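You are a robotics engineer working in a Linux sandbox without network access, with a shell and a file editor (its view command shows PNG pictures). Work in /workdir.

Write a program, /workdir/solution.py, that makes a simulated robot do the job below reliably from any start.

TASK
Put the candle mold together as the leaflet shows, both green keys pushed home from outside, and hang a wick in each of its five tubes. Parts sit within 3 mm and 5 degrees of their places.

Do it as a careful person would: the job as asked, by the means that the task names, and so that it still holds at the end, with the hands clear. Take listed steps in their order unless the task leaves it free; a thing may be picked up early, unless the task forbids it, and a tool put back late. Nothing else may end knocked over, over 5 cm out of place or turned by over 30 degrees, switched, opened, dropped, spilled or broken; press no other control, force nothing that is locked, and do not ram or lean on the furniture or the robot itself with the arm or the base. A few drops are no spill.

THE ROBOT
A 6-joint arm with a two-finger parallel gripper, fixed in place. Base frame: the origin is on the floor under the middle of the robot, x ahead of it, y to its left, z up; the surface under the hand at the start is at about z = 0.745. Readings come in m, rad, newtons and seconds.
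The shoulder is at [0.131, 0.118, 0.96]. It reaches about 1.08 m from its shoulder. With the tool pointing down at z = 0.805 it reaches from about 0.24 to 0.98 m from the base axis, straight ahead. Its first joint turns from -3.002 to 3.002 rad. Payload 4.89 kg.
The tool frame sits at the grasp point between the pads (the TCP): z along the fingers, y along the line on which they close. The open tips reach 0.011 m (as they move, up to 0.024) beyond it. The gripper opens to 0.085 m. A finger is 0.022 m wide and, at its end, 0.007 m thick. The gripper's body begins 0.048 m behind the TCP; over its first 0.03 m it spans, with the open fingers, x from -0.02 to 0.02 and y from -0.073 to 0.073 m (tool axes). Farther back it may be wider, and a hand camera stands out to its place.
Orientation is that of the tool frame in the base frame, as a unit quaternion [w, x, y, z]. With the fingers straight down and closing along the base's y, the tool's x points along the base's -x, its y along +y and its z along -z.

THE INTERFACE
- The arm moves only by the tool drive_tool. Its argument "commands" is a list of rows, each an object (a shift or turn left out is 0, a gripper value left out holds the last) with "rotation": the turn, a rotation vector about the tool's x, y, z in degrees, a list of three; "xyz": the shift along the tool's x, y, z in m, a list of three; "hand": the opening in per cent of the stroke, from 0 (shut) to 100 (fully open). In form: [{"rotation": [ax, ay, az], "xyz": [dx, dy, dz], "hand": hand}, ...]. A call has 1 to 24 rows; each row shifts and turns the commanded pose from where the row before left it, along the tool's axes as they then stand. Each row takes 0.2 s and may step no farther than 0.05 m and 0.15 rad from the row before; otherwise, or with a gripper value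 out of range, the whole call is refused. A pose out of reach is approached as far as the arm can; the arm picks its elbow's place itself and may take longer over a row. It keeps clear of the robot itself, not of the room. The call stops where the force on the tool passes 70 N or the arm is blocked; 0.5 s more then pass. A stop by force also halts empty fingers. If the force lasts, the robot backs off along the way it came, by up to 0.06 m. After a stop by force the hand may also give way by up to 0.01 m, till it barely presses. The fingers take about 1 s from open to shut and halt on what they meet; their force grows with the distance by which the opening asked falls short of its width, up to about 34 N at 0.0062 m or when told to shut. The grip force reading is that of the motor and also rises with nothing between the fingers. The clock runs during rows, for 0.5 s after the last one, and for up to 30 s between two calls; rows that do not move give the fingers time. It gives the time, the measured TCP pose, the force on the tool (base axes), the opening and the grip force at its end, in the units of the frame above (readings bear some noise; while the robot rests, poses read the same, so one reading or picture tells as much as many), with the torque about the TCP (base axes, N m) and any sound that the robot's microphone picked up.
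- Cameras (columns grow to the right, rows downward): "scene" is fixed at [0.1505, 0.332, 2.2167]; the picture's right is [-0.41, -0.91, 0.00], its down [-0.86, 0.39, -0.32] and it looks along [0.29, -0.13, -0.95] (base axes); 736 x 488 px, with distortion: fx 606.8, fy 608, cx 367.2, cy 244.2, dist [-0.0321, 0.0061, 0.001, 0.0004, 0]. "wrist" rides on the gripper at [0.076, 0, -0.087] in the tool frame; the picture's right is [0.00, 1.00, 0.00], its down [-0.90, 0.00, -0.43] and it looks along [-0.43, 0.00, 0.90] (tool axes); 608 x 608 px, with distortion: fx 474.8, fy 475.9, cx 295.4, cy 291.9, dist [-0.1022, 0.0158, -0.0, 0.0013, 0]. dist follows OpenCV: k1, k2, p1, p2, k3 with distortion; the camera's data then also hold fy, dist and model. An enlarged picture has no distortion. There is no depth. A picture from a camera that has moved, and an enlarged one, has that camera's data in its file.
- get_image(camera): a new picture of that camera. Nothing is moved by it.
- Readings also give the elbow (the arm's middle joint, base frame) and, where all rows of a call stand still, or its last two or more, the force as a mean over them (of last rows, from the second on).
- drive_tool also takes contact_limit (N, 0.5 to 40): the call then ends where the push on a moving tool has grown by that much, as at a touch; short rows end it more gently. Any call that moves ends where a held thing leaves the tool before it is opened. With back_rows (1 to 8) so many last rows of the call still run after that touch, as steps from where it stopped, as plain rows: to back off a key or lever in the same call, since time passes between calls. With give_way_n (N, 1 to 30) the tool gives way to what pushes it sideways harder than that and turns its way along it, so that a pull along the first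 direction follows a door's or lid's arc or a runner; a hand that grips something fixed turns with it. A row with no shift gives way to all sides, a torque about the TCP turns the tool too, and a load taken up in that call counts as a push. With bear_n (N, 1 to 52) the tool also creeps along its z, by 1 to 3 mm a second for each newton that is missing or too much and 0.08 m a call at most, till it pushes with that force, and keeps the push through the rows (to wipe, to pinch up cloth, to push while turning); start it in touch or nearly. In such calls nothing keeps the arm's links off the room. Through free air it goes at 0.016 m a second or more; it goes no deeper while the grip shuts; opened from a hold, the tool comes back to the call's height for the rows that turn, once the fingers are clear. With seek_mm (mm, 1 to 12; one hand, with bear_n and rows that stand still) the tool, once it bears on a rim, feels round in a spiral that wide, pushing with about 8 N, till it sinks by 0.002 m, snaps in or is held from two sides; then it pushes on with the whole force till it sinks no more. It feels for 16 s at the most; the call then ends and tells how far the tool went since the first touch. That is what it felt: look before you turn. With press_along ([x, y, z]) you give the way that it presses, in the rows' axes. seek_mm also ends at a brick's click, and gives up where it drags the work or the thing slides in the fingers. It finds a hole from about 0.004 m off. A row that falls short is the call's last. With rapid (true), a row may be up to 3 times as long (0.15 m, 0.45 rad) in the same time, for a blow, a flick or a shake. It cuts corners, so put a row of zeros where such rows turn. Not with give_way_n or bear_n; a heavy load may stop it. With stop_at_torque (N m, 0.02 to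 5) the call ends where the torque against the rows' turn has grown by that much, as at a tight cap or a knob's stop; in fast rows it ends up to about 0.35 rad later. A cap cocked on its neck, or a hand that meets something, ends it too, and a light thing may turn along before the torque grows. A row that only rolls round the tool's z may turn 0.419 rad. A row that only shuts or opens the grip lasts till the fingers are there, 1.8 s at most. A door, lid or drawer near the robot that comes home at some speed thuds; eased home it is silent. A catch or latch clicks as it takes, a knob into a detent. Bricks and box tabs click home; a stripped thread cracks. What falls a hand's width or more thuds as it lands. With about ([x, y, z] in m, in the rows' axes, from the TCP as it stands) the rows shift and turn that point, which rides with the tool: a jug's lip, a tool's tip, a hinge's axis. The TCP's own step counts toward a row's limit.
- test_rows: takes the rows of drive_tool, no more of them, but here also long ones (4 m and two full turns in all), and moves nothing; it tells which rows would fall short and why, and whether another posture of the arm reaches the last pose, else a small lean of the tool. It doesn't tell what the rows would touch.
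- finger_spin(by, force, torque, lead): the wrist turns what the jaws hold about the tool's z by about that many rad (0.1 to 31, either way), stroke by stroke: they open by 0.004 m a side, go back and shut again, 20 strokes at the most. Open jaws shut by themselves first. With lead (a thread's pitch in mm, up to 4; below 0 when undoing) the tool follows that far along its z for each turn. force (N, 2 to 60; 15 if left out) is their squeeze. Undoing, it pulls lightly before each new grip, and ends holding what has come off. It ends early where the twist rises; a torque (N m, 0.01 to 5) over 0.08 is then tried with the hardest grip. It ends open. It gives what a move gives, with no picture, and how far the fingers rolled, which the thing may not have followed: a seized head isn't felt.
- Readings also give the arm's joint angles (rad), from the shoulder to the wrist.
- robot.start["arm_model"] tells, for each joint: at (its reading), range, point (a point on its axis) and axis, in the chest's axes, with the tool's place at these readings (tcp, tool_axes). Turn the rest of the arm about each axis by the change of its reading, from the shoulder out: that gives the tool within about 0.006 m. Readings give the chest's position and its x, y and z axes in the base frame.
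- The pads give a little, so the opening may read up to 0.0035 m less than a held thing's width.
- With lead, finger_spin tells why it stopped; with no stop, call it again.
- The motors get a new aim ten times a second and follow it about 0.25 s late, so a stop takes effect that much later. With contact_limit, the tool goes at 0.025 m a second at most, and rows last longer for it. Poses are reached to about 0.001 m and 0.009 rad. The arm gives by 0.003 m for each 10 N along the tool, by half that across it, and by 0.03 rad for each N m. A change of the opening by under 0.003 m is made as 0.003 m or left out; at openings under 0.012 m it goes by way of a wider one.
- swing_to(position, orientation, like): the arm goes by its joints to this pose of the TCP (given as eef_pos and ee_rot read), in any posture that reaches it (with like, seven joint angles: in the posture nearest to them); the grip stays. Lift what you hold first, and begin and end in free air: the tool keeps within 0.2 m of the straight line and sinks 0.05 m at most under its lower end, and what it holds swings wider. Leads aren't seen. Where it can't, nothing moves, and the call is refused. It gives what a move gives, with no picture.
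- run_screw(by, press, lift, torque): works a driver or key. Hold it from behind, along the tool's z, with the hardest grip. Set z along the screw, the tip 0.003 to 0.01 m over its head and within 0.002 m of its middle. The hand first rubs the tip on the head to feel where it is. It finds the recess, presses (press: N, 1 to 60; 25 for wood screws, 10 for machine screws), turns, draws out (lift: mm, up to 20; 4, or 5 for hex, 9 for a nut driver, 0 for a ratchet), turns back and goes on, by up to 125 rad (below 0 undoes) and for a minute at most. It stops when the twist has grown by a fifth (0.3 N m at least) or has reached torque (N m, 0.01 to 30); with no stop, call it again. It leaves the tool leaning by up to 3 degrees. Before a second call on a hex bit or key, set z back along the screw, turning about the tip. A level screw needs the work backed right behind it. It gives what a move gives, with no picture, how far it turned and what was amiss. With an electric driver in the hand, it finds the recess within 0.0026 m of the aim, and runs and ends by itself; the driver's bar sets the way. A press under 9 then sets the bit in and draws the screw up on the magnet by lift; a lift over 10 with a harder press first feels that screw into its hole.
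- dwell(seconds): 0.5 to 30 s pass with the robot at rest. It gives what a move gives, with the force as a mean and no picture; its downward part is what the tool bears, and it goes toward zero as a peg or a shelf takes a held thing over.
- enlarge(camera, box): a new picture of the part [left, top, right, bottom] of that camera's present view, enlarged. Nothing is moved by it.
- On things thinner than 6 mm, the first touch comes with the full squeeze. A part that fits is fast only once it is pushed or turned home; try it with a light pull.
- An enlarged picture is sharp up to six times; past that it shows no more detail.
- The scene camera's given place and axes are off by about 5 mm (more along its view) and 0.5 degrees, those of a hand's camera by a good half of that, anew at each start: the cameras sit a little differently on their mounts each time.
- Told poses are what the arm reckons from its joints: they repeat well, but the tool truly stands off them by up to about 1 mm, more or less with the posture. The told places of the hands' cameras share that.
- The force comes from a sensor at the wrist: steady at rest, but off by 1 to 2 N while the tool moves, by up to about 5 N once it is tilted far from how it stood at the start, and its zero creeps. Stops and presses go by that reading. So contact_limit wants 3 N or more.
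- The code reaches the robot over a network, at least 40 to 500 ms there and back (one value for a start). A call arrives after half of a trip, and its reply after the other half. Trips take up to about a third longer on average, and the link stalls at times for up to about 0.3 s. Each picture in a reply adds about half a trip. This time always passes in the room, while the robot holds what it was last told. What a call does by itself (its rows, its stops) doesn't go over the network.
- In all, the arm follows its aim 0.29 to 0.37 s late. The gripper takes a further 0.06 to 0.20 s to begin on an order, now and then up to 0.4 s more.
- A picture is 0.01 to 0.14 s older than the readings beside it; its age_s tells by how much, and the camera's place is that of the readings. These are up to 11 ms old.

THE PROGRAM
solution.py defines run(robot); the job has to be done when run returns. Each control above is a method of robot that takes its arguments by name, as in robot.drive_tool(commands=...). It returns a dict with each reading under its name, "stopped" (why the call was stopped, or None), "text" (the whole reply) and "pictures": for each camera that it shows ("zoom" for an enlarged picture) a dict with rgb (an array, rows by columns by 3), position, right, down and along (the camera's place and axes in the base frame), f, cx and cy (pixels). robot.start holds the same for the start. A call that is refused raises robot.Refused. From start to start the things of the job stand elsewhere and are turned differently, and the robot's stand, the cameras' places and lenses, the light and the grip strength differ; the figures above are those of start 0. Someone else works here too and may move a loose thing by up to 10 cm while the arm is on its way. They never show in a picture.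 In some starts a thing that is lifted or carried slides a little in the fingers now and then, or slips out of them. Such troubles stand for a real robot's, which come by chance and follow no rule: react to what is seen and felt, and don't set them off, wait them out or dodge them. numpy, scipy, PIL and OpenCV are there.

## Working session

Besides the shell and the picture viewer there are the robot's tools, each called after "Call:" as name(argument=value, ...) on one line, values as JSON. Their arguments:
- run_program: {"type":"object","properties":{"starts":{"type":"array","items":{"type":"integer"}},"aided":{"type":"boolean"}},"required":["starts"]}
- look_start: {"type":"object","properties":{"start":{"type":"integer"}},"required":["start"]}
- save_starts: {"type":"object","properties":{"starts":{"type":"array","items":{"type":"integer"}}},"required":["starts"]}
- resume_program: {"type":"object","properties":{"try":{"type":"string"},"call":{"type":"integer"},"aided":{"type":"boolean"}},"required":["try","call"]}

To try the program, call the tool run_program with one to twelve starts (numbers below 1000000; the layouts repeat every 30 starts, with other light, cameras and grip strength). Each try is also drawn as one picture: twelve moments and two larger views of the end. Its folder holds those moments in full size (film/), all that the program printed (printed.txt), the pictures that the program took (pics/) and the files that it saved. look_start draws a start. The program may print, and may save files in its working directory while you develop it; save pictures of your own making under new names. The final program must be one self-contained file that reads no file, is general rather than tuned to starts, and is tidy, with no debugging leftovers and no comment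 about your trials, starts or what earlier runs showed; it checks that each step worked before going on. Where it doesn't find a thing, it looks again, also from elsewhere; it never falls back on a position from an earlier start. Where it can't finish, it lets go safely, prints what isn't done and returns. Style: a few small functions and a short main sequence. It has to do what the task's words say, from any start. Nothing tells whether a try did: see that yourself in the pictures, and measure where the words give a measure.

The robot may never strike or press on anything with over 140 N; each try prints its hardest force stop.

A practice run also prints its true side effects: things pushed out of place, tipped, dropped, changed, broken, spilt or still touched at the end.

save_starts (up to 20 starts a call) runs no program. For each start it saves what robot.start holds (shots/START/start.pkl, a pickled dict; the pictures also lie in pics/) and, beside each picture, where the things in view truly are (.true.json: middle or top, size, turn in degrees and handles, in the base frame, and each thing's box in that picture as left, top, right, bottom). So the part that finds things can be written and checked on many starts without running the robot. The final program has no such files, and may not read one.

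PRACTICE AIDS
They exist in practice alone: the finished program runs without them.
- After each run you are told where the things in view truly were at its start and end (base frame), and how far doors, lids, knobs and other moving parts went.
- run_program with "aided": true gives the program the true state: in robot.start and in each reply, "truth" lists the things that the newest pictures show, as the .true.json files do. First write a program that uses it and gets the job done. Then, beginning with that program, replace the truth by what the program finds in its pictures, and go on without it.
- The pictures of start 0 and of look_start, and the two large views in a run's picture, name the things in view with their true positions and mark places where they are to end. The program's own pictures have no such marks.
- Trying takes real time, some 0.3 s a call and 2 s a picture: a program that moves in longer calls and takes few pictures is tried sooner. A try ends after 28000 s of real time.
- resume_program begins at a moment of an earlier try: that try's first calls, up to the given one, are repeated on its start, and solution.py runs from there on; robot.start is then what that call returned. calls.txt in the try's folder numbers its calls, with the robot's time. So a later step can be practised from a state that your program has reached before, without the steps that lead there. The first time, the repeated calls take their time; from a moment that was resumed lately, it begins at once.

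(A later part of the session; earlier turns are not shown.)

```bash
cd /workdir; cat src/f_plan.py
```

```text
# ---------------------------------------------------------------- planning grasps

# Where each kind can be gripped: the closing axis, the x, y and z range (mm) between the pads, and a penalty.
HOLDS = {
    "cup": [(1, (-3, 3), (-12.5, 12.5), (10.5, 16), 0), (1, (-3, 3), (-12.5, 12.5), (2, 16), 0.1)],
    "post": [(0, (-6, 6), (-11, 11), (88, 110), 0.1), (1, (-6, 6), (-13, 13), (88, 110), 0.2),
             *[(axis, (-11, 11), (-18, 18), (z - 11, z + 11), (68 - z) / 100)
               for axis in (0, 1) for z in (68, 54, 40, 24)]],
    "plate": [(1, (x - 10, x + 10), (-28, 28), (-9, -1), abs(x) / 50) for x in (0, -20, 20)],
    "key": [(1, (-12.4, 0), (-7, 7), (3, 20), 0), (0, (-12.4, 0), (-7, 7), (9, 20), 0.2),
            (2, (-12.4, 0), (-7, 7), (0, 20), 0.2), (0, (-12.4, 22), (-2, 2), (0.5, 6), 1),
            *[(axis, (4, 20), (-4, 4), (0.2, 8.3), 0.7) for axis in (1, 2)]],
    "tube": [(1, (-3, 3), (-13.5, 13.5), (94, 106), 0),
             *[(1, (-3, 3), (-11, 11), (z - 9, z + 9), 0.2) for z in (78, 64, 50, 36, 26)]],
    "wick": [(1, (-10, 10), (-4.5, 4.5), (3, 13), 0), (0, (-15, 15), (-3, 3), (3, 13), 0.3)],
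}
SPINS = {"cup": range(0, 360, 15), "tube": range(0, 360, 15), "key": (0,)}
SKEWS = {"key": (0, -15, 15, -30, 30, -42, 42), "post": (0, -12, 12), "wick": (0, -15, 15), "tube": (0, -12, 12)}
SLACK = 12 * MM
RELEASE = 8 * MM
SQUEEZE = 7.5 * MM
TOGGLE = 9 * MM
CEILING = TABLE + 0.155

Grasp = collections.namedtuple("Grasp", "cost G width centre")
Plan = collections.namedtuple("Plan", "cost thing grasp pinch opening way goals")


def spins(kind):
    """The turns about its z axis that leave a thing of this kind looking the same."""
    return [turn("z", a) for a in SPINS.get(kind, (0, 180))]


@functools.lru_cache(maxsize=None)
def grasps(kind):
    """Poses of the hand in the frame of a thing of this kind, those with the most pad on it first."""
    found = []
    for axis, *ranges, penalty in HOLDS[kind]:
        low, high = np.array(ranges).T * MM
        centre, size = (low + high) / 2, high - low
        closing, u, v = np.roll(np.eye(3), -axis, axis=0)
        face = np.array([a * u + b * v for a in np.linspace(-0.5, 0.5, 9) for b in np.linspace(-0.5, 0.5, 9)]) * size
        rolls = (0, -6, 6, -9, 9, -12, 12, -15, 15) if kind == "plate" else (0,)
        sides = {"plate": (0,), "key": (0, -3, 3, -5, 5, -7.5, 7.5)}.get(kind, (0, -3, 3, -6, 6))
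        for sign, a, roll in itertools.product((1, -1), np.radians(range(0, 360, 15)), rolls):
            along = np.cos(a) * u + np.sin(a) * v
            T = frame(centre, along, np.cross(sign * closing, along))
            x, _, z = (face @ T[:3, :3]).T / MM
            for side, depth in itertools.product(sides, (-2, 0, 1.5, 3, 4.5, 6, 8, 11)):
                covered = (np.abs(x - side) < 11) & (z < depth - size[axis] / MM / 2 * np.radians(abs(roll)))
                past_middle = kind not in ("cup", "tube") or covered.reshape(9, 9)[:, 1:-1].all(1).sum() > 1
                cost = penalty + 1.5 * (1 - covered.mean()) ** 2 + 0.02 * abs(side) + 0.01 * abs(roll) - 0.002 * depth
                if covered.mean() > 0.28 and past_middle:
                    G = T @ turn("x", roll) @ shift(x=side * MM, z=depth * MM - fingertip(size[axis]))
                    end_on = kind == "post" and abs(unit(apply(G, LENS[:3, 3]) - centre)[2]) > 0.93
                    found.append(Grasp(cost + 0.3 * end_on, G, size[axis] + abs(roll) * 0.1 * MM, centre))
    return sorted(found, key=lambda grasp: grasp.cost)


@functools.lru_cache(maxsize=None)
def fits_round(kind, index):
    """Whether nothing but the pads touches the thing in this one of its grasps."""
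    _, G, width, _ = grasps(kind)[index]
    return all(SHAPES[kind].gap_to(hand_at(width + more), G) > gap
               for more, gap in ((2 * MM, 0.3 * MM), (SLACK, 1.5 * MM)))


def slant_cost(hands):
    """How unwelcome the slant of each of the hand's poses is."""
    pitch, roll = np.degrees(np.arccos(-hands[..., 2, 2].clip(-1, 1))), np.abs(hands[..., 2, 1])
    outward = (hands[..., :2, 0] * unit(hands[..., :2, 3])).sum(-1)
    return np.where((pitch < 63) & (roll < 0.7), 0.3 * (pitch / 45) ** 2 + roll + 0.04 * (1 + outward), np.inf)


def along_way(T, offsets, step=12 * MM):
    """Poses on the way from T through the offsets from it."""
    corners = [T] + [pose(offset) @ T for offset in offsets]
    return [P for A, B in zip(corners, corners[1:]) for P in between(A, B, step)]


class Room:
    """Tells how much space the things on the table leave for the arm, the hand and what it holds.
    Plans are made with caution, so that they still hold when the measures change a little."""

    def __init__(self, things, floor, joints, snags, caution):
        self.floor, self.joints, self.snags, self.caution = floor, joints, snags, caution
        self.least = 0.28 if caution else 0.12
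        self.items = [(piece, thing) for thing in things
                      for piece in (thing.shape.pieces if thing.kind.endswith("tray") else [thing.shape])]
        self.balls = np.array([[*apply(thing.T, piece.middle), piece.radius] for piece, thing in self.items])
        low = [apply(thing.T, piece.corners)[:, 2].max() < BOARD + 4 * MM for piece, thing in self.items]
        self.comfort = np.where(low + [True], 3 * MM, [thing.comfort for _, thing in self.items] + [0])
        self.soft = np.array([thing.kind == "cloth" for _, thing in self.items] + [False])

    def gaps(self, shape, T):
        """The shape's gap to each thing and, last, to the table."""
        gaps = np.full(len(self.comfort), FAR)
        gaps[-1] = apply(T, shape.corners)[:, 2].min() - self.floor
        for i, ball in enumerate(self.balls):
            if np.linalg.norm(ball[:3] - apply(T, shape.middle)) < ball[3] + shape.radius + FAR:
                gaps[i] = shape.gap_to(self.items[i][0], inv(T) @ self.items[i][1].T)
        return gaps

    def rough_crowding(self, hands, width):
        """A quick lower bound of the crowding at each of many poses of the hand, by a few of its points."""
        shape = hand_at(width)
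        few = np.vstack([shape.solids[0][:8], shape.solids[4][:8], shape.wire[::14]])
        points = few @ hands[:, :3, :3].swapaxes(1, 2) + hands[:, None, :3, 3]
        gaps = np.full((len(self.comfort), *points.shape[:2]), FAR)
        gaps[-1] = points[..., 2] - self.floor
        for i, (piece, thing) in enumerate(self.items):
            if np.linalg.norm(self.balls[i, :3] - hands[:, :3, 3], axis=1).min() < self.balls[i, 3] + 0.22:
                local = (points - thing.T[:3, 3]) @ thing.T[:3, :3]
                near = (np.abs(local - piece.middle) < piece.half + self.comfort[i]).all(-1)
                if near.any():
                    gaps[i, near] = piece.distance(local[near])
        share = (gaps.min(2) / self.comfort[:, None]).clip(None, 1)
        return np.where(share.min(0) < self.least, np.inf, ((1 - share) ** 2).sum(0))

    def crowding(self, poses, width):
        """How unwelcome it is that the hand passes through the poses; infinite where it comes too near."""
        share = np.ones(len(self.comfort))
        for T in poses:
            share = np.minimum(share, self.gaps(hand_at(width), T) / self.comfort)
            if share.min() < self.least:
                return np.inf
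        return ((1 - share) ** 2).sum()

    def arm_is_clear(self, q):
        if q is None:
            return False
        balls = self.joints.spheres(q)
        gaps = [piece.distance(apply(inv(thing.T), balls)).min() for piece, thing in self.items]
        return min([balls[:, 2].min() - self.floor, *gaps]) > (72 if self.caution else 64) * MM

    def reaches(self, *poses):
        return all(self.arm_is_clear(self.joints.solve(T, 0.09 * self.caution)) for T in poses)

    def lets_out(self, shape, T, way):
        """Whether a thing can go this way without pressing on what it touches now or meeting anything else."""
        now = self.gaps(shape, T)
        least = np.where(self.soft & (now < 0), -1, np.minimum(now - 1.5 * MM, 0.3 * self.comfort))
        return all((self.gaps(shape, P) > least).all() for P in along_way(T, way))

    def openness(self, point):
        """How far a column that rises from the point stands from everything, summed over some heights."""
        heights = np.array([0, 15, 30, 60, 100]) * MM
        column = point + np.outer(heights, UP)
        gaps = np.min([piece.distance(apply(inv(thing.T), column)) for piece, thing in self.items], axis=0)
        return np.minimum(gaps, heights.clip(30 * MM)).sum()

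    def sunk(self, shape, T):
        """Whether a thing sits in a hole."""
        return self.gaps(shape, T)[~self.soft].min() < -3.5 * MM

    def snagged(self, hand):
        """Whether grasps with about this pose of the hand have more than one mark against them."""
        return sum(distance < 5 * MM and rotation < 12 for distance, rotation in (gap(hand, T) for T in self.snags)) > 1


def headroom(shape, T):
    """The way up that takes a shape in this pose over all the parts."""
    return max(CEILING + 10 * MM - apply(T, shape.corners)[:, 2].min(), 45 * MM) * UP


def ways_out(room, thing):
    """Ways to take a thing from its place, as offsets: straight up or, where that is barred, first sideways."""
    lift, hop = headroom(thing.shape, thing.T), 6 * MM * UP
    if thing.kind == "key" and room.sunk(thing.shape, thing.T):
        return [[-0.03 * thing.T[:3, 0], lift - 0.03 * thing.T[:3, 0]]]
    if room.lets_out(thing.shape, thing.T, [lift]):
        return [[lift]]
    ways = ([hop, hop + side, side + lift] for far in (0.025, 0.05, 0.08) for side in ring(far, 0, n=16))
    return list(itertools.islice((way for way in ways if room.lets_out(thing.shape, thing.T, way)), 4))


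def hand_leaves(shape, T, hand, width, way):
    """Whether the open hand can go this way without brushing the thing between its fingers."""
    return all(shape.gap_to(hand_at(width), inv(T) @ P) > 1.5 * MM for P in along_way(hand, way, 20 * MM))


def pick_cost(room, thing, hand, width, opening, ways, budget):
    """The cost of taking the thing with the hand in this pose, and the way out: one of the given ways,
    or back along the fingers."""
    cost = max(room.crowding([hand], width), room.crowding([hand], opening))
    if cost < budget and not room.snagged(hand) and room.reaches(hand):
        back = -0.08 * hand[:3, 2]
        backward = [back, back * (1, 1, 0) + headroom(thing.shape, thing.T)]
        for way in ways + ([] if room.sunk(thing.shape, thing.T) else [backward]):
            total = max(cost, room.crowding(along_way(hand, way), opening)) + 0.15 * (len(way) - 1)
            if (total < budget and room.reaches(pose(way[-1]) @ hand)
                    and hand_leaves(thing.shape, thing.T, hand, opening, way)
                    and (way is not backward or room.lets_out(thing.shape, thing.T, way))):
                return total, way
    return np.inf, None


def place_cost(room, goal, hand, width, budget):
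    """The cost of setting a thing down at the goal with the hand in this pose, and of leaving it there."""
    cost = max(room.crowding([hand], width), room.crowding([hand], width + RELEASE))
    lift = headroom(SHAPES[goal.kind], goal.T)
    if (cost < budget and room.reaches(hand, pose(goal.entry + lift) @ hand)
            and hand_leaves(SHAPES[goal.kind], goal.T, hand, width + RELEASE, [lift])):
        return max(cost, room.crowding(along_way(hand, [lift], 20 * MM), width + RELEASE))
    return np.inf


def cheapest(bounds, judge, budget, gain=0.04):
    """Nearly the least (cost, result) that judge(i, budget) gives, asked only where the lower bound
    leaves hope of the gain."""
    best = np.inf, None
    for i in np.argsort(bounds, kind="stable"):
        if bounds[i] >= min(budget, best[0] - gain):
            break
        cost, result = judge(i, min(budget, best[0]))
        if cost < min(budget, best[0]):
            best = cost, result
        gain += 0.003 * np.isfinite(best[0])
    return best


def cost_bounds(room, hands, costs, width):
    """The costs of the hand's poses, with a lower bound of their crowding added."""
    costs, possible = costs.copy(), np.isfinite(costs)
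    if possible.any():
        costs[possible] += room.rough_crowding(hands[possible], width)
    return costs


def best_goal(room, goals, G, width, budget):
    """The cost and the choice of the best goal for a thing that is held with the hand at G in its frame."""
    hands = np.array([goal.T for goal in goals]) @ G
    costs = slant_cost(hands) + [goal.cost for goal in goals]

    def judge(i, budget):
        return costs[i] + place_cost(room, goals[i], hands[i], width, budget - costs[i]), goals[i]

    return cheapest(cost_bounds(room, hands, np.where(costs < budget, costs, np.inf), width + RELEASE), judge, budget)


def pinches(thing, skews):
    """The hand's poses for each of the thing's grasps: every spin of it, turned by every skew (degrees)
    about the vertical. The closing fingers straighten a thing that they meet askew."""
    options = grasps(thing.kind)
    spun = thing.T @ np.array(spins(thing.kind))
    hands = spun @ np.array([grasp.G for grasp in options])[:, None]
    pivots = np.tile(np.eye(4), (*hands.shape[:2], 1, 1))
    pivots[..., 3] = np.einsum("jab,ib->ija", spun, np.array([[*grasp.centre, 1] for grasp in options]))
    return np.hstack([pivots @ turn("z", skew) @ (2 * np.eye(4) - pivots) @ hands for skew in skews])


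def least_opening(thing, hand, width):
    """The narrowest opening with which the fingers safely pass the thing."""
    openings = (opening for opening in width + np.arange(6, 28, 3) * MM
                if thing.shape.gap_to(hand_at(opening), inv(thing.T) @ hand) > 2.2 * MM)
    return next(openings, width + SLACK)


def plan_move(room, thing, goals, budget, tight=False, gain=0.04):
    """The cheapest way to bring the thing to one of the goals with one grasp, or None.
    In a tight spot the fingers open less and may meet the thing askew."""
    options, ways = grasps(thing.kind), ways_out(room, thing)
    skews = SKEWS.get(thing.kind, (0,)) if tight and thing.looks != "mouth" else (0,)
    picks = pinches(thing, skews)
    at_pick = slant_cost(picks) + 0.01 * np.repeat(np.abs(skews), len(spins(thing.kind)))
    holds = np.array([grasp.G for grasp in options])
    at_place = np.min([slant_cost(goal.T @ holds) + goal.cost for goal in goals], axis=0)

    def judge(i, budget):
        grasp = options[i]
        budget -= grasp.cost
        bounds = cost_bounds(room, picks[i], at_pick[i], grasp.width + SLACK / (2 if tight else 1))
        if bounds.min() + at_place[i] > budget:
            return np.inf, None

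        def judge_pick(j, budget):
            opening = least_opening(thing, picks[i, j], grasp.width) if tight else grasp.width + SLACK
            cost, way = pick_cost(room, thing, picks[i, j], grasp.width, opening, ways, budget - at_pick[i, j])
            return at_pick[i, j] + cost, (grasp, inv(thing.T) @ picks[i, j], opening, way)

        pick, choice = cheapest(bounds, judge_pick, budget - at_place[i])
        if choice is None or not fits_round(thing.kind, i):
            return np.inf, None
        return grasp.cost + pick + best_goal(room, goals, grasp.G, grasp.width, budget - pick)[0], choice

    cost, choice = cheapest([grasp.cost for grasp in options] + at_pick.min(1) + at_place, judge, budget, gain)
    return Plan(cost, thing, *choice, goals) if cost < budget else None


def behind(thing, hand, ahead, depth):
    """The hand's pose, turned as given, with the shut fingertips ready to push the thing ahead:
    behind it, and by the depth lower than its top."""
    wire, fingers = apply(thing.T, thing.shape.wire), apply(hand, hand_at(0).wire)
    level, heights = wire[:, 2].max() - depth, fingers[:, 2] - fingers[:, 2].min()
    wire = wire[wire[:, 2] > level]
    offset = np.array([*(wire.mean(0) - fingers[heights < MM].mean(0))[:2], level - fingers[:, 2].min()])
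    overlap = ((fingers[heights < depth] + offset) @ ahead).max() - (wire @ ahead).min()
    return pose(offset - (overlap + 2.5 * MM) * ahead) @ hand


def push_cost(room, thing, hand, move, budget):
    """The cost of pushing the thing by the move from this pose of the hand, and the hand's way there."""
    lift, back = headroom(thing.shape, thing.T), -0.08 * hand[:3, 2]
    end = pose(move) @ hand
    if thing.shape.gap_to(hand_at(0), inv(thing.T) @ hand) > 0:
        for way in ([lift], [back, back * (1, 1, 0) + lift]):
            cost = room.crowding([hand, *along_way(hand, [move]), *along_way(hand, way), *along_way(end, way)], 0)
            if (cost < budget and hand_leaves(thing.shape, thing.T, hand, 0, way)
                    and room.reaches(hand, end, pose(way[-1]) @ hand, pose(way[-1]) @ end)):
                return cost, way
    return np.inf, None


def plan_push(room, thing):
    """The hand's pose, its way there and a move, for pushing the thing into the open; None if there is no room."""
    turns = [tool_down(bearing, pitch) @ turn("z", spin) for bearing, pitch, spin
             in itertools.product(range(0, 360, 15), range(0, 61, 15), range(0, 360, 90))]
    corners = apply(thing.T, thing.shape.corners)
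    depths = [depth for depth in np.ptp(corners[:, 2]) - np.array([3.5, 14.5]) * MM if depth > 3 * MM] + [2.2 * MM]
    length = thing.shape.half * (thing.shape.half == thing.shape.half.max())
    places = apply(thing.T, thing.shape.middle + np.outer((-0.8, 0, 0.8), length))

    def openness(move):
        return sum(room.openness(place + move) for place in places)

    moves = [move for far in (0.025, 0.05, 0.08) for move in ring(far, 0, n=24)
             if room.lets_out(thing.shape, thing.T, [move])]
    for move in sorted(moves, key=openness, reverse=True)[:24]:
        central = np.array([behind(thing, hand, unit(move), depth) for depth in depths for hand in turns])
        hands = np.vstack([pose(aside * MM * np.cross(UP, unit(move))) @ central for aside in (0, -4, 4)])
        costs = slant_cost(hands) + np.add.outer((0, 0.3, 0.3), np.repeat(2 * MM / np.array(depths), len(turns))).ravel()

        def judge(i, budget):
            cost, way = push_cost(room, thing, hands[i], move, budget - costs[i])
            return costs[i] + cost, (hands[i], way, move)

        _, choice = cheapest(cost_bounds(room, pose(move) @ hands, cost_bounds(room, hands, costs, 0), 0), judge, 4)
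        if choice:
            return choice
    return None


# ---------------------------------------------------------------- where the parts belong

# The places of the parts in the base's frame, in the leaflet's order.
SLOTS = {
    "cup": [shift(x * MM, 0, -8 * MM) for x in PITCH],
    "post": [shift(x * MM) for x in ENDS],
    "plate": [shift(z=90 * MM)],
    "key": [turn("z", a) @ shift(-114 * MM, 0, 90 * MM) for a in (0, 180)],
    "tube": [shift(x * MM, 0, -4 * MM) for x in PITCH],
    "wick": [shift(x * MM, 0, 102 * MM) @ turn("z", 90) for x in PITCH],
}
# How far (mm) each kind goes down into its place, and from how high over its seat it may be let go.
DEPTH = {"cup": 8, "post": 12, "plate": 33, "key": 0, "tube": 94, "wick": 85}
DROPS = {"cup": (0, 2), "tube": (0, 4, 8)}
# The ways in which each kind may be laid on the table, as turns of the upright thing.
LYING = {"cup": [("y", 90), ("y", -90), ("y", 180)], "post": [("y", 90), ("y", -90), ("x", 90), ("x", -90)],
         "plate": [("x", 0)], "key": [("x", 90), ("x", -90), ("y", -90)], "tube": [("y", 88.5), ("y", -88.5)],
         "wick": [("x", 92), ("x", -92)]}


class Goal:
    """A place for a thing: its seat in the frame of an anchor (or of the robot), how deep it goes in
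    and from how high it is let go. A key also slides in from outside."""

    def __init__(self, kind, anchor, seat, cost=0.0, depth=0.0, drop=0.0, slot=None):
        self.kind, self.anchor, self.seat, self.slot = kind, anchor, seat, slot
        self.cost, self.depth, self.drop = cost + 0.06 * drop, depth * MM, drop * MM
        self.slides = kind == "key" and slot is not None

    @property
    def T(self):
        return shift(z=self.drop) @ (self.anchor.T @ self.seat if self.anchor else self.seat)

    @property
    def entry(self):
        return -27 * MM * self.slides * self.T[:3, 0]


def slot_goals(kind, base, slot):
    return [Goal(kind, base, SLOTS[kind][slot] @ spin, 0, DEPTH[kind], drop, slot)
            for spin, drop in itertools.product(spins(kind), DROPS.get(kind, (0,)))]
```

```bash
cd /workdir; cat rd.py t6.py pv.py top.py; head -70 runs/026_start90/log.txt | grep -v "^    " | cut -c1-160; ls runs/026_start90/pics | head -100 | tr '\n' ' '; ls runs/026_start90/.link | head -5;  ls runs/026_start90/.link | wc -l
```

```text
# helpers for looking into a run offline
import glob,json,os,sys
for f in sorted(glob.glob('/workdir/src/[a-z]_*.py')): exec(open(f).read())
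np.set_printoptions(precision=2,suppress=True,linewidth=200)
def load(f): return pickle.load(open(f,'rb'))
def rundir(r): return '/workdir/v' if r=='v' else (glob.glob(f'/workdir/runs/{r}') or glob.glob(f'/workdir/runs/{r}*'))[0]
def state(r,name='survey'):
    D=load(f'{rundir(r)}/{name}.pkl'); W=[]
    for k,T,c,slot in D['things']:
        t=Thing(k,frame(T[:3,3],T[:3,2],T[:3,0]),Shape([c*1000],spacing=8) if c is not None else None); t.slot=slot; W.append(t)
    D['W']=W; return D
def rview(r,n,D,width=None):
    f=picfile(r,n)[:-4]; P=json.load(open(f+'.json')); P['rgb']=cv2.imread(f+'.png')[:,:,::-1]
    v=View(P,D['mount'],D['wood']); v.hand=v.told@inv(LENS)
    if width: v.blinds=[(hand_at(width,True).grown(1.5*MM),v.hand)]
    return v
def draw(view,items,k=1,crop=None,gamma=0.7):
    im=(255*(view.rgb[:,:,::-1]/255.)**gamma).astype(np.uint8); im=cv2.resize(im,None,fx=k,fy=k,interpolation=cv2.INTER_CUBIC)
    for j,(shape,T) in enumerate(items):
        idx=visible_edges(view,shape,T)
        for u in view.project(apply(T,shape.points[idx])):
            u=(u+0.5)*k-0.5; cv2.circle(im,(int(u[0]*16),int(u[1]*16)),12,[(255,255,0),(0,255,0),(255,0,255),(255,0,0)][j%4],-1,cv2.LINE_AA,4)
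    if crop: l,t,r,b=(int(x*k) for x in crop); im=im[t:b,l:r]
    return im
def show(T): return '%s rpy %s'%(np.round(T[:3,3]*1000,1),np.round(Rotation.from_matrix(T[:3,:3]).as_euler('xyz',degrees=True),1))
def tile(ims,cols):
    H=max(i.shape[0] for i in ims);W=max(i.shape[1] for i in ims)
    out=[cv2.copyMakeBorder(i,0,H-i.shape[0],0,W-i.shape[1],0) for i in ims]
    while len(out)>cols and len(out)%cols: out.append(out[0]*0)
    return np.vstack([np.hstack(out[i:i+cols]) for i in range(0,len(out),cols)])

def picfile(r,n):
    d=rundir(r); calls=[int(l.split()[0]) for l in open(d+'/calls.txt') if 'get_image' in l]
    fs=sorted(glob.glob(d+'/pics/*wrist.png'),key=lambda f:int(os.path.basename(f).split('_')[0]))
    m=dict(zip(calls[::-1],fs[::-1])); return m[n] if n in m else m[n-1]
# virtual run: plans all moves on a saved world (dataset start number, or RUN:DUMP) with ideal execution
exec(open('/workdir/rd.py').read())
import types
def world(arg):
    cell=Cell.__new__(Cell)
    if ':' in arg:
        r,n=arg.split(':'); D=state(r,n); W=D['W']; J=Kinematics.__new__(Kinematics); vars(J).update(D['joints'])
        for t,p in zip(W,D['parked']): t.parked=p
    else:
        W=[Thing(k,T,Shape([c*1000],spacing=8) if c is not None else None) for k,T,c in load(f'v/world{arg}.pkl')]; J=Kinematics(load(f'shots/{arg}/start.pkl'))
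    cell.snags=[]; cell.clues=[]; cell.things,cell.held,cell.arm=W,None,types.SimpleNamespace(joints=J); cell.base=cell.every('base')[0]; cell.floor=cell.base.T[2,3]-18*MM
    return cell
def save(cell,f):
    pickle.dump(dict(things=[(t.kind,t.T,t.shape.solids[0] if t.kind=='cloth' else None,t.slot) for t in cell.things],parked=[t.parked for t in cell.things],joints=vars(cell.arm.joints)),open(f,'wb'))
def log(*a,level=0): pass
def vstep(cell,kind):
    """one ideal step; returns a note or None"""
    t0=time.time(); p=next(filter(None,plans(cell,kind)),None)
    if p is None:
        for t in cell.every(kind):
            c=t.loose and (kind in ("cup","key","plate") or not t.upright) and plan_push(cell.room(t),t)
            if c:
                t.T=pose(c[2])@t.T
                low=apply(t.T,t.shape.corners)[:,2].min()
                if cell.room(t).gaps(t.shape,t.T).min()>4*MM: t.T=shift(z=cell.floor-low)@t.T
                return 'PUSH %s %s s%.0f (%.0fs)'%(kind,np.round(c[2][:2]/MM),angle(c[0][:3,2],-UP),time.time()-t0)
        return None
    t=p.thing; c,g=best_goal(cell.room(t),p.goals,p.grasp.G,p.grasp.width,6)
    hand=t.T@p.pinch
    note='%s%s%s %.1f'%(t.kind,'' if t.upright else '~','' if g.slot is not None else '>rack' if g.anchor else '>stand' if g.T[2,2]>0.9 else '>lie',p.cost)
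    if angle(hand[:3,2],-UP)>20: note+=' s%.0f'%angle(hand[:3,2],-UP)
    if len(p.way)>1: note+=' w%d'%len(p.way)
    if time.time()-t0>10: note+=' (%.0fs)'%(time.time()-t0)
    t.T=shift(z=-g.drop)@g.T; t.parked=True; cell.claim(t)
    if len(p.goals)==192:
        up=t.T[2,:3]; rs=[np.eye(4)]*(t.kind in('cup','key'))+[turn(*r) for r in LYING[t.kind]]; r=max(rs,key=lambda r:r[2,:3]@up)
        note+=' TOPPLE(%.0f off)'%angle(r[2,:3],up); t.T=table_goals(cell,t.kind,[r])[3].T; t.T=shift(*(g.T-t.T)[:2,3])@t.T
    return note
if __name__=='__main__':
  for arg in sys.argv[1:]:
    cell=world(arg); t00=time.time(); out=[]
    for _ in range(int(os.environ.get('N',45))):
        kind=next((k for k in SLOTS if cell.open_slots(k)),None)
        if kind is None: break
        note=vstep(cell,kind); out.append(note or 'FAIL')
        if not note: save(cell,'v/fail_%s.pkl'%arg.replace(':','_')); break
    print(arg,'%.0fs:'%(time.time()-t00),', '.join(out),flush=True)
exec(open('/workdir/rd.py').read())
# pv.py run n1 n2 ... [crop=l,t,r,b] [k=scale] -> v/a.png   (n = call number of the get_image)
run=sys.argv[1]; a=dict(x.split('=') for x in sys.argv[2:] if '=' in x); ns=[int(x) for x in sys.argv[2:] if '=' not in x]; ims=[]
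for n in ns:
    im=cv2.imread(picfile(run,n)); im=(255*(im/255.)**0.7).astype(np.uint8)
    if 'crop' in a: l,t,r,b=map(int,a['crop'].split(',')); im=im[t:b,l:r]
    k=float(a.get('k',1)); im=cv2.resize(im,None,fx=k,fy=k,interpolation=cv2.INTER_CUBIC if k>1 else cv2.INTER_AREA)
    cv2.putText(im,str(n),(3,14),0,0.5,(0,255,255),1); ims.append(im)
cv2.imwrite('/workdir/v/a.png',tile(ims,int(a.get('cols',3))))
# top.py RUN:DUMP ... -> v/a.png : plan view round the loose things of the next kind
exec(open('/workdir/t6.py').read().split("if __name__")[0])
COL={'cup':(0,0,255),'key':(0,160,0),'post':(20,60,110),'tube':(160,160,160),'wick':(0,220,220),'plate':(0,130,220),'cloth':(0,100,0),'leaflet':(255,200,200),'base':(120,90,90)}
def topview(cell,centre,extra=(),k=1400,n=480):
    im=np.full((n,n,3),255,np.uint8); polys=[]
    for shape,T,kind in [(t.shape,t.T,t.kind) for t in cell.things]+list(extra):
        for s in shape.solids:
            P=apply(T,s); uv=np.c_[n/2-(P[:,1]-centre[1])*k,n/2-(P[:,0]-centre[0])*k]
            polys.append((P[:,2].max(),cv2.convexHull(uv.round().astype(np.int32)),kind))
    for z,h,kind in sorted(polys,key=lambda p:p[0]):
        o=im.copy(); cv2.fillConvexPoly(o,h,COL.get(kind,(170,200,230) if kind!='hand' else (60,60,60))); im=cv2.addWeighted(im,0.5 if kind!='hand' else 0.85,o,0.5 if kind!='hand' else 0.15,0); cv2.polylines(im,[h],True,(0,0,0),1)
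    return im
if __name__=='__main__':
    ims=[]
    for arg in sys.argv[1:]:
        cell=world(arg); kind=next(k for k in SLOTS if cell.open_slots(k))
        for t in cell.every(kind):
            if t.loose:
                print(arg,describe(t),show(t.T),'zmin %.1f'%((apply(t.T,t.shape.corners)[:,2].min()-cell.floor)/MM))
                im=topview(cell,t.middle); cv2.putText(im,arg,(3,14),0,0.5,(0,0,0),1); ims.append(im)
    cv2.imwrite('/workdir/v/a.png',tile(ims,3))
locate base 0 0.97 True [4s #2]
mount [ 0.5  0.8 -1.2] base [583.1 112.  763.2] support 0.92 [29s #14]
locate tube tray 0 0.75 True [41s #18]
locate wick tray 0 0.67 True [68s #28]
  found tube [572, 299, 810] tilt 0 slot None [91s #36]
  found tube [667, 418, 811] tilt 0 slot None [91s #36]
  found tube [528, 326, 810] tilt 0 slot None [91s #36]
  found tube [720, 320, 815] tilt 0 slot None [91s #36]
  found post [659, 499, 768] tilt 90 slot None [96s #36]
  found cup [506, 476, 753] tilt 0 slot None [114s #36]
  found cup [591, 442, 765] tilt 0 slot None [114s #36]
  found cup [641, 320, 765] tilt 0 slot None [114s #36]
  found cup [598, 371, 765] tilt 0 slot None [114s #36]
  found cup [540, 394, 765] tilt 0 slot None [114s #36]
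  found key [494, 399, 755] tilt 0 slot None [117s #36]
  found plate [648, -205, 772] tilt 0 slot None [182s #36]
  found post [576, -292, 825] tilt 0 slot None [191s #36]
  found key [582, -136, 767] tilt 0 slot None [196s #36]
  found wick [723, -147, 820] tilt 0 slot None [232s #36]
  found wick [738, -297, 820] tilt 0 slot None [232s #36]
  found wick [733, -247, 820] tilt 0 slot None [232s #36]
  found wick [718, -98, 820] tilt 0 slot None [232s #36]
  found wick [728, -197, 820] tilt 0 slot None [232s #36]
search [0.6 0.4 0.8] {'tube': 1} [232s #36]
  correct tube tray [-0.7  0.2  0. ] 0.00 deg 0.66 -> 0.69
000_scene.json 000_scene.png 000_wrist.json 000_wrist.png 002_wrist.json 002_wrist.png 005_wrist.json 005_wrist.png 007_wrist.json 007_wrist.png 010_wrist.json 010_wrist.png 013_wrist.json 013_wrist.png 015_wrist.json 015_wrist.png 018_wrist.json 018_wrist.png 021_wrist.json 021_wrist.png 023_wrist.json 023_wrist.png 026_wrist.json 026_wrist.png 028_wrist.json 028_wrist.png 031_wrist.json 031_wrist.png 033_wrist.json 033_wrist.png 036_wrist.json 036_wrist.png 038_wrist.json 038_wrist.png 041_wrist.json 041_wrist.png 044_wrist.json 044_wrist.png 046_wrist.json 046_wrist.png 050_wrist.json 050_wrist.png 052_wrist.json 052_wrist.png 055_wrist.json 055_wrist.png 057_wrist.json 057_wrist.png 061_wrist.json 061_wrist.png 063_wrist.json 063_wrist.png 068_wrist.json 068_wrist.png 071_wrist.json 071_wrist.png 073_wrist.json 073_wrist.png 079_wrist.json 079_wrist.png 084_wrist.json 084_wrist.png 086_wrist.json 086_wrist.png 091_wrist.json 091_wrist.png 094_wrist.json 094_wrist.png 096_wrist.json 096_wrist.png 102_wrist.json 102_wrist.png 107_wrist.json 107_wrist.png 109_wrist.json 109_wrist.png 114_wrist.json 114_wrist.png 116_wrist.json 116_wrist.png 118_wrist.json 118_wrist.png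 124_wrist.json 124_wrist.png 130_wrist.json 130_wrist.png 132_wrist.json 132_wrist.png 137_wrist.json 137_wrist.png 140_wrist.json 140_wrist.png 142_wrist.json 142_wrist.png 148_wrist.json 148_wrist.png 152_wrist.json 152_wrist.png 155_wrist.json 155_wrist.png answer0
answer1
answer10
answer100
answer101
724
```

```bash
cd /workdir; export OMP_NUM_THREADS=1 OPENBLAS_NUM_THREADS=1; sed -n 70,80p runs/026_start90/log.txt | cut -c1-150; grep -v "^    " runs/026_start90/log.txt | sed -n 24,32p | cut -c1-150; python3 top.py 026_start90:s360; ls runs/026_start90/pics | sort -n | tail -4
```

```text
  correct tube tray [-0.7  0.2  0. ] 0.00 deg 0.66 -> 0.69
  found tube [528, 326, 811] tilt 0 slot None [272s #45]
  tactic 5 48 0.5 False [272s #45]
plan cup [506, 476, 753] tilt 0 slot None cost 0.09 tip [ 0.   0.  10.3] slant 0 way 1 [273s #45]
    grip 37.0 -> 36.7 F [-0.7  0.  -0.1] 
    drive 8  off [-0.7  0.2  0.1] 0.19 F [-0.1 -0.3  0.3] 
    look #48
  track cup [-0.2  0.2  0. ] 0.0 deg, score 1.21
    drive 10  off [-0.1 -0.   0.2] 0.19 F [-1.4 -0.1  0.5] 
    look #50
  track cup [-0.4 -0.1  0. ] 0.0 deg, score 1.40
search [0.6 0.4 0.8] {'tube': 1} [232s #36]
  correct tube tray [-0.7  0.2  0. ] 0.00 deg 0.66 -> 0.69
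  found tube [528, 326, 811] tilt 0 slot None [272s #45]
  tactic 5 48 0.5 False [272s #45]
plan cup [506, 476, 753] tilt 0 slot None cost 0.09 tip [ 0.   0.  10.3] slant 0 way 1 [273s #45]
  track cup [-0.2  0.2  0. ] 0.0 deg, score 1.21
  track cup [-0.4 -0.1  0. ] 0.0 deg, score 1.40
  gripped 20.0 of 25.0, off -0.1 -0.1
  held cup [0.2 0.2 0.2] [ 0.  -0.1 -0. ] score 1.33
026_start90:s360 tube [528, 326, 810] tilt 0 slot None [528.3 325.9 757.1] rpy [  0.    0.  -86.8] zmin 12.0
026_start90:s360 tube [528, 326, 811] tilt 0 slot None [527.8 325.9 757.7] rpy [ 0.   0.  49.6] zmin 12.5
399_wrist.json
399_wrist.png
405_wrist.json
405_wrist.png
```

View /workdir/v/a.png

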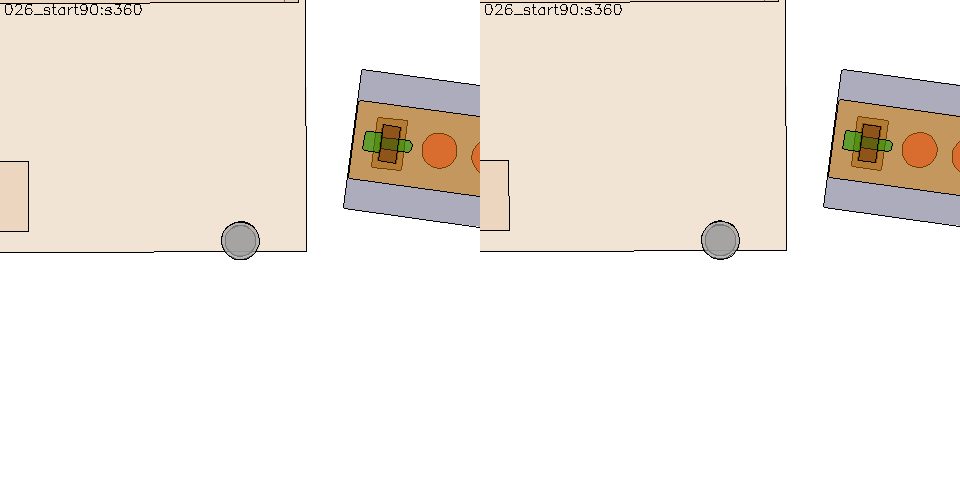

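```bash
cd /workdir; cat src/d_parts.py
```

```text
# What each kind of thing looks like, by its redness, yellowness and lightness relative to the wood.
COLOURS = {
    "cup": lambda red, yellow, light: red > 0.7,
    "key": lambda red, yellow, light: red < -0.65,
    "cloth": lambda red, yellow, light: red < -0.55,
    "post": lambda red, yellow, light: (red > 0.15) & (red < 0.7) & (light < -0.55),
    "plate": lambda red, yellow, light: (red > 0.14) & (red < 0.6) & (yellow > 0.25) & (light > -0.95),
    "wick": lambda red, yellow, light: (abs(red) < 0.15) & (yellow + 0.4 * light > 0.25) & (yellow > 0.08),
    "mouth": lambda red, yellow, light: (red < 0.18) & (light + 0.6 * np.minimum(yellow, 0) < -0.5),
    "tube": lambda red, yellow, light: (red < 0) & (yellow < -0.12) & (light > -0.5),
    "base": lambda red, yellow, light: (red < -0.22) & (red > -0.7) & (yellow < -0.2),
    "leaflet": lambda red, yellow, light: (red < -0.1) & (yellow < -0.22) & (light > -0.1),
}
LOOKALIKES = {"key": ("cloth", "leaflet"), "wick": ("cloth",), "tube": ("base", "leaflet", "tube"), "post": ("plate",),
              "leaflet": ("base",)}
LOG = []  # DBG
# The ways in which each kind may rest: turns about its x axis, and about its y axis.
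RESTS = {"cup": ((0, 40, 90, 180), ()), "key": ((0, 45, 90, 180, 270, 315), (25, -25, -90)), "post": ((0, 90, 180), (90,)),
         "wick": ((0, 95), (100,)), "tube": ((88.5,), ())}
RANDOM = np.random.default_rng(0)


@functools.lru_cache(maxsize=None)
def coloured_points(kind, count=70):
    """Points of the shape that show the kind's colour from any side."""
    shape = SHAPES[kind]
    if kind == "mouth":
        return np.vstack([ring(4, 106, n=6), ring(9.5, 106, n=12)]) * MM
    if kind == "leaflet":
        sheet = itertools.product([0], np.linspace(-200, 200, 11), np.linspace(0, 290, 7))
        return apply(turn("y", 30), list(sheet)) * MM
    if kind == "tube":
        return np.vstack([ring(3, z, n=3) for z in range(6, 106, 5)]) * MM
    solids = {"wick": shape.solids[:1], "post": shape.solids[::2]}.get(kind, shape.solids)
    corners = np.vstack(solids)
    points = RANDOM.uniform(corners.min(0), corners.max(0), (4000, 3))
    depth = -shape.distance(points)
    if kind == "plate":
        depth[np.abs(points[:, 1]) < 15 * MM] = 0
    return points[depth > 0.5 * MM][:count]


def evidence(view, kind, known=()):
    """An image: 1 where the kind's colour shows, -1 where it does not, 0 where known things may interfere."""
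    explained, tall = list(view.blinds), []
    for thing in known:
        if thing.looks == kind or thing.kind in LOOKALIKES.get(kind, ()):
            explained.append((SHAPES.get(thing.looks, thing.shape), thing.T))
        elif thing.kind in ("post", "tube", "tube tray", "wick tray") and kind not in ("mouth", "wick"):
            tall.append((SHAPES["rack"] if thing.kind.endswith("tray") else thing.shape, thing.T))
    image = np.where(COLOURS[kind](*view.hue), 1, np.where(view.silhouette(tall), -0.2, -1)).astype(np.float32)
    image[cv2.dilate(view.silhouette(explained).astype(np.uint8), np.ones((3, 3))) > 0] = 0
    if kind == "mouth":
        racks = view.silhouette((SHAPES["rack"], thing.T @ shift(z=z)) for thing in known
                                for z in (0, 12 * MM) if thing.kind == "tube tray")
        image[view.silhouette(bodies(thing for thing in known if thing.kind == "leaflet")) & ~racks] = 0
    if kind == "key":
        _, labels, stats, middles = cv2.connectedComponentsWithStats((COLOURS[kind](*view.hue)).astype(np.uint8))
        widths = np.sqrt(stats[:, cv2.CC_STAT_AREA]) * view.pixel_size(view.on_level(middles, TABLE))
        image[(widths > 45 * MM)[labels] & (labels > 0)] = 0
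    if kind in ("cloth", "leaflet"):
        image = cv2.morphologyEx(image, cv2.MORPH_CLOSE, np.ones((41, 41)))
    image[[0, -1]] = image[:, [0, -1]] = 0
    return image


def vote(views, images, points):
    """The sum of all views' evidence at the points (any array of at least two points in rows)."""
    flat = points.reshape(-1, points.shape[-2], 3).astype(np.float32)
    return sum(sample(image, view.project(flat)) for view, image in zip(views, images)).reshape(points.shape[:-1])


def climb(views, images, kind, seed, rest=np.eye(4), tumble=0.0):
    """Poses near the seed, each improved by trial till its points lie on the colour; the best first."""
    points = coloured_points(kind)
    middle, size = points.mean(0), np.linalg.norm(points - points.mean(0), axis=1).max()
    rot = np.array([turn("z", yaw) @ rest for yaw in RANDOM.uniform(0, 30) + np.arange(0, 360, 30)])[:, :3, :3]
    place = np.tile(seed, (len(rot), 1))
    for spread in (0.4, 0.3, 0.2, 0.15, 0.1, 0.1, 0.07, 0.05, 0.03, 0.03):
        noise = RANDOM.normal(0, spread, (len(rot), 16, 6)) * (size, size, size, tumble, tumble, 0.7)
        noise[:, 0] = 0
        rots = Rotation.from_rotvec(noise[..., 3:].reshape(-1, 3)).as_matrix().reshape(-1, 16, 3, 3) @ rot[:, None]
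        places = place[:, None] + noise[..., :3]
        clouds = (points - middle) @ rots.swapaxes(-1, -2) + places[:, :, None]
        sunk = (TABLE - clouds[..., 2].min(-1)).clip(0)
        places[..., 2] += sunk
        clouds[..., 2] += sunk[..., None]
        leaning = np.linalg.norm(rots[..., 2, :] - rest[2, :3], axis=-1)
        scores = vote(views, images, clouds).mean(-1) / len(views) - 0.3 * leaning
        order = np.argsort(-scores.max(1))
        pick = order, scores.argmax(1)[order]
        rot, place = rots[pick], places[pick]
    return [(score, pose(p - r @ middle, r)) for score, p, r in zip(scores[pick], place, rot)]


class Thing:
    """Something on the table. A part of the mold that is in its place has that slot's number;
    a key that sits in its post may still stand proud of it, and a wick may hang off the middle of its tube."""

    def __init__(self, kind, T, shape=None):
        self.kind, self.T = kind, T
        self.shape = shape or SHAPES[kind]
        self.slot, self.parked = None, False
        self.proud, self.centred, self.pushes = None, False, 0

    @property
    def loose(self):
        return self.kind in HOLDS and self.slot is None

    @property
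    def middle(self):
        return apply(self.T, self.shape.middle)

    @property
    def upright(self):
        return angle(self.T[:3, 2], UP) < 8

    @property
    def looks(self):
        """The colour and shape to know it by: a standing tube mirrors the wood and shows only its mouth."""
        return "mouth" if self.kind == "tube" and self.upright else self.kind

    @property
    def comfort(self):
        """The gap that the hand likes to keep: wide for what tips over or is known only roughly."""
        tippy = self.kind in ("tube", "post") and self.upright and self.slot is None
        steady = self.kind in ("base", "plate") or self.slot is not None
        return (25 if self.kind == "leaflet" else 16 if tippy else 3 if steady else 6) * MM

    def overlaps(self, other):
        points = apply(inv(other.T) @ self.T, coloured_points(self.looks))
        return other.kind not in ("base", "plate", "cloth") and (other.shape.distance(points) < 0.5 * MM).mean() > 0.3


def bodies(things):
    return [(thing.shape, thing.T) for thing in things]


def alike(kind, A, B):
    """Whether two poses of this kind of thing are nearly the same, symmetry aside."""
    axes = {"key": (0, 2), "post": (0, 2), "wick": (0, 2), "plate": (0, 2)}.get(kind, (2,))
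    cosines = [A[:3, i] @ B[:3, i] if i == 2 or kind == "key" else abs(A[:3, i] @ B[:3, i]) for i in axes]
    middle = SHAPES[kind].middle
    return min(cosines) > 0.92 and np.linalg.norm(apply(A, middle) - apply(B, middle)) < 6 * MM


def colour_share(views, kind, T, others=()):
    """The share of the thing's visible points that show its colour."""
    points = apply(T, coloured_points(kind))
    shown = [COLOURS[kind](*view.hue[:, *view.project(points[view.sees(points, others)]).round().astype(int).T[::-1]])
             for view in views]
    return np.concatenate(shown).sum() / (sum(map(len, shown)) + 2)


def flipped(kind, T):
    """The pose with the ends swapped; a post keeps its body in place."""
    middle = shift(z=40 * MM) if kind == "post" else pose(SHAPES[kind].middle)
    return T @ middle @ turn("x", 180) @ inv(middle)


def cup_end_fits(view, T, others):
    """1 if the end that a cup turns to the camera looks as it should (hollow or flat), -1 if not, 0 if none shows."""
    facing = unit(view.eye - apply(T, SHAPES["cup"].middle)) @ T[:3, 2]
    points = apply(T, np.vstack([ring(r, 16 * (facing > 0), n=12) for r in (3, 5.5, 8, 9)]) * MM)
    if abs(facing) < 0.5 or not view.sees(points, others).all():
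        return 0
    light = np.log(sample(view.rgb[..., 0].astype(np.float32), view.project(points)[None]) + 6)
    return np.sign(facing * (np.ptp(np.percentile(light, (12, 88))) - 0.15))


def along_streaks(views, images, T):
    """Poses of a wick that keep its toggle's place and lay its rod along thin pale streaks in the pictures."""
    toggle = coloured_points("wick")
    centre, ways = apply(T, toggle.mean(0)), unit(RANDOM.normal(size=(12000, 3)))
    pale = [COLOURS["tube"](*view.hue).astype(np.float32) for view in views]
    streaks = [cv2.GaussianBlur(image, (0, 0), 2) - cv2.GaussianBlur(image, (0, 0), 7) for image in pale]
    rods = centre + ways[:, None] * np.linspace(0.02, 0.09, 10)[:, None]
    scores = vote(views, streaks, rods).mean(1) - (rods[:, -1, 2] < TABLE - 3 * MM)
    for _ in range(3):
        way = ways[scores.argmax()]
        scores[ways @ way > 0.95] = -np.inf
        spun = [frame(centre, -way, T[:3, 0]) @ turn("z", a) @ pose(-toggle.mean(0)) for a in range(0, 180, 15)]
        yield max(spun, key=lambda S: vote(views, images, apply(S, toggle)[None]).mean())


def rests(kind):
    return [turn(axis, a) for axis, angles in zip("xy", RESTS.get(kind, ((0,), ()))) for a in angles]


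def levelled(kind, T):
    """The nearest pose in which the thing rests flat on one of its faces, or None if it is far from all."""
    up = T[2, :3]
    faces = [sign * axis for axis in np.eye(3) for sign in (1, -1)]
    if kind in ("cup", "tube", "mouth"):
        faces = [UP, -UP, unit(unit(up * (1, 1, 0)) + (0.025 * UP if kind == "tube" else 0))]
    face = max(faces, key=lambda f: f @ up)
    if angle(face, up) > 16:
        return None
    spin = unit(np.cross(face, up)) * np.radians(angle(face, up))
    middle = pose(SHAPES[kind].middle)
    return T @ middle @ twist([0, 0, 0, *spin]) @ inv(middle)


Fit = collections.namedtuple("Fit", "merit score T level")


def polish(views, kind, T, reaches, others, level):
    """Refines a pose, held level or free, and rates it: merit ranks rival poses, a score over 1 is a sure find."""
    shape = SHAPES[kind]
    T = refine(views, shape, T, reaches, LEVEL if level else FREE, others)
    sunk = max(0.0, TABLE - 2 * MM - apply(T, shape.corners)[:, 2].min())
    colour = colour_share(views, kind, T, others) - 40 * sunk
    hits = edge_hits(views, shape, T, others=others)
    merit = (hits - 0.3).sum().clip(0) * colour * (1 if not level else 1.35 if kind == "cup" else 1.12)
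    return Fit(merit, hits.sum() / (len(hits) + 8) + 0.5 * colour, T, level)


def settle(views, kind, T, others, reaches=(4, 3, 2, 1.5, 1)):
    """The better of the free and the level fit that start from this pose."""
    fits = [] if kind == "mouth" else [polish(views, kind, T, reaches, others, False)]
    flat = levelled(kind, fits[0].T if fits else T)
    if flat is not None:
        fits.append(polish(views, kind, flat, reaches, others, True))
    return max(fits, key=lambda f: f.merit)


def fit(views, images, kind, seed, others):
    """The pose of a thing of this kind at the seed that suits the pictures best."""
    shape, fits = SHAPES[kind], []
    reach = np.array([1, 0.7, 0.5]) * (8 if kind in ("plate", "post", "tube") else 4)
    for tumble in (0, 0.6, 0.6):
        trials = [trial for rest in rests(kind) for trial in climb(views, images, kind, seed, rest, tumble)]
        top, starts = max(score for score, _ in trials), []
        for score, T in sorted(trials, key=lambda trial: -trial[0]):
            if score > top - 0.25 and len(starts) < 16 and not any(alike(kind, T, other) for other in starts):
                starts.append(T)
        rough = [polish(views, kind, T, reach, others, not tumble) for T in starts]
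        starts = [f.T for f in sorted(rough, key=lambda f: -f.merit)[:4]]
        if kind in ("plate", "post", "tube"):
            length = np.eye(3)[np.ptp(shape.corners, axis=0).argmax()]
            starts += [starts[0] @ pose(slide * MM * length) for slide in (-16, -8, 8, 16)]
        if kind in ("post", "tube", "cup"):
            starts.append(flipped(kind, starts[0]))
        if kind == "wick":
            starts += along_streaks(views, images, starts[0])
        fits += [settle(views, kind, T, others) for T in starts]
        best = max(fits, key=lambda f: f.merit)
        if best.score > 1.15 and best.level or best.score < 0.65 or kind == "mouth":
            break
        seed = apply(best.T, coloured_points(kind).mean(0))
    return best


def lattice(centre, radius, low, high, cell=6):
    """Points that fill the room round the centre, between two heights (mm) over the table."""
    ticks = np.arange(-radius, radius, cell * MM)
    heights = TABLE + np.arange(low, high, cell) * MM
    z, x, y = np.meshgrid(heights, centre[0] + ticks, centre[1] + ticks, indexing="ij")
    return np.stack([x, y, z], -1).astype(np.float32)


def find_cloth(views, centre, radius):
    """A green heap much larger than a key, as a convex thing, if there is one."""
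    grid = lattice(centre, radius, 3, 70)
    images = [evidence(view, "cloth") for view in views]
    green = sum(vote([view], [image], grid) > 0.5 for view, image in zip(views, images))
    labels, count = ndimage.label((green >= 2) & (vote(views, images, grid) > green - 0.5))
    sizes = np.bincount(labels.ravel(), minlength=2)[1:]
    if sizes.max() < 400:
        return []
    points = grid[labels == sizes.argmax() + 1]
    directions = np.vstack([ring(1, z, n=12) for z in (-2, 0, 0.7, 2.5)])
    corners = points[(points @ directions.T).argmax(0)]
    return [Thing("cloth", pose(points.mean(0)), shape=Shape([(corners - points.mean(0)) / MM], spacing=8))]


def find_leaflet(views, tray, known):
    """The leaflet on its stand behind the trays, near enough to keep the hand off it, if it is there."""
    images = [np.minimum(image, 3 * image) for image in (evidence(view, "leaflet", known) for view in views)]
    sheet, before = coloured_points("leaflet"), np.linspace((-0.02, -0.2, 0), (-0.02, 0.2, 0), 11)
    places = itertools.product(np.arange(0.03, 0.3, 0.015), np.arange(-0.6, 0.05, 0.02), range(-20, 21, 5))
    poses = np.array([tray @ shift(x, y, TABLE - BOARD) @ turn("z", yaw) for x, y, yaw in places])
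    votes = vote(views, images, np.vstack([sheet, before]) @ poses[:, :3, :3].swapaxes(1, 2) + poses[:, None, :3, 3])
    T = poses[(votes[:, :len(sheet)].sum(1) - 3 * votes[:, len(sheet):].sum(1)).argmax()]
    T = refine(views, SHAPES["leaflet"], T, (20, 12, 6, 3), FLAT)
    return [Thing("leaflet", T)] if colour_share(views, "leaflet", T) > 0.4 else []


def tally(views, images, grid, pixels, known):
    """The sum of the evidence at the grid's points; a view has no say on a likely point that is hidden from it."""
    votes = np.array([sample(image, place).ravel() for image, place in zip(images, pixels)])
    likely = np.flatnonzero((votes > 0.5).sum(0) > 1)
    for view, row in zip(views, votes):
        row[likely[~view.sees(grid.reshape(-1, 3)[likely].astype(float), bodies(known))]] = 0
    return votes.sum(0).reshape(grid.shape[:3])


def plausible(views, thing, known):
    """Whether a find shows its colour from two sides, rests on something and is not inside another thing."""
    gaps = [thing.shape.gap_to(other.shape, inv(thing.T) @ other.T) for other in known]
    return (sum(colour_share([view], thing.looks, thing.T, bodies(known)) > 0.25 for view in views) > 1
            and min(apply(thing.T, thing.shape.corners)[:, 2].min() - TABLE, *gaps) < 6 * MM
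            and not any(thing.overlaps(other) for other in known))


def detect(views, kind, centre, radius, known, count):
    """Up to `count` things of the kind round the centre that are not among the known things."""
    grid = lattice(centre, radius, *{"mouth": (102, 126, 4), "tube": (6, 42)}.get(kind, (6, 130)))
    pixels = [view.project(grid.reshape(-1, grid.shape[2], 3)) for view in views]
    found, tried = [], np.zeros(grid.shape[:3], bool)
    for thing in known:
        if thing.kind in ("leaflet", "cloth"):
            distance = thing.shape.distance(apply(inv(thing.T), grid.reshape(-1, 3))).reshape(tried.shape)
            tried |= distance < (50 if thing.kind == "leaflet" and kind == "mouth" else 4) * MM
    for _ in range(count + 6):
        things = known + found
        images = [evidence(view, kind, things) for view in views]
        votes = tally(views, images, grid, pixels, () if kind == "mouth" else things)
        if kind == "mouth":
            votes = ndimage.uniform_filter(votes, (1, 5, 5)) - ndimage.uniform_filter(votes, (1, 11, 11))
        elif kind in ("key", "wick"):
            votes = ndimage.uniform_filter(votes, 2) - (ndimage.uniform_filter(votes, 7) + 1.5).clip(0)
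        else:
            votes = ndimage.uniform_filter(votes, 4 if kind == "post" else 3)
        votes[tried] = 0
        if len(found) == count or votes.max() < {"wick": 0.6, "key": 0.8}.get(kind, 1.1):
            break
        seed = grid.reshape(-1, 3)[votes.argmax()].astype(float)
        near = np.argsort([view.pixel_size(seed) + (not view.sees(seed[None])[0]) for view in views])[:5]
        _, score, T, _ = fit([views[i] for i in near], [images[i] for i in near], kind, seed, bodies(things))
        tried |= np.linalg.norm(grid - seed, axis=-1) < 20 * MM
        LOG.append((kind, seed, votes.max(), score, T))  # DBG
        if kind == "cup" and sum(cup_end_fits(view, T, bodies(things)) for view in views) < 0:
            T = flipped(kind, T)
        thing = Thing("tube" if kind == "mouth" else kind, T)
        if kind in ("cup", "tube") and not thing.upright:
            thing.T = frame(T[:3, 3], T[:3, 2], UP + (1e-3, 0, 0))
        if score > (0.85 if kind == "mouth" else 1.0) and plausible(views, thing, things):
            found.append(thing)
    return found
```

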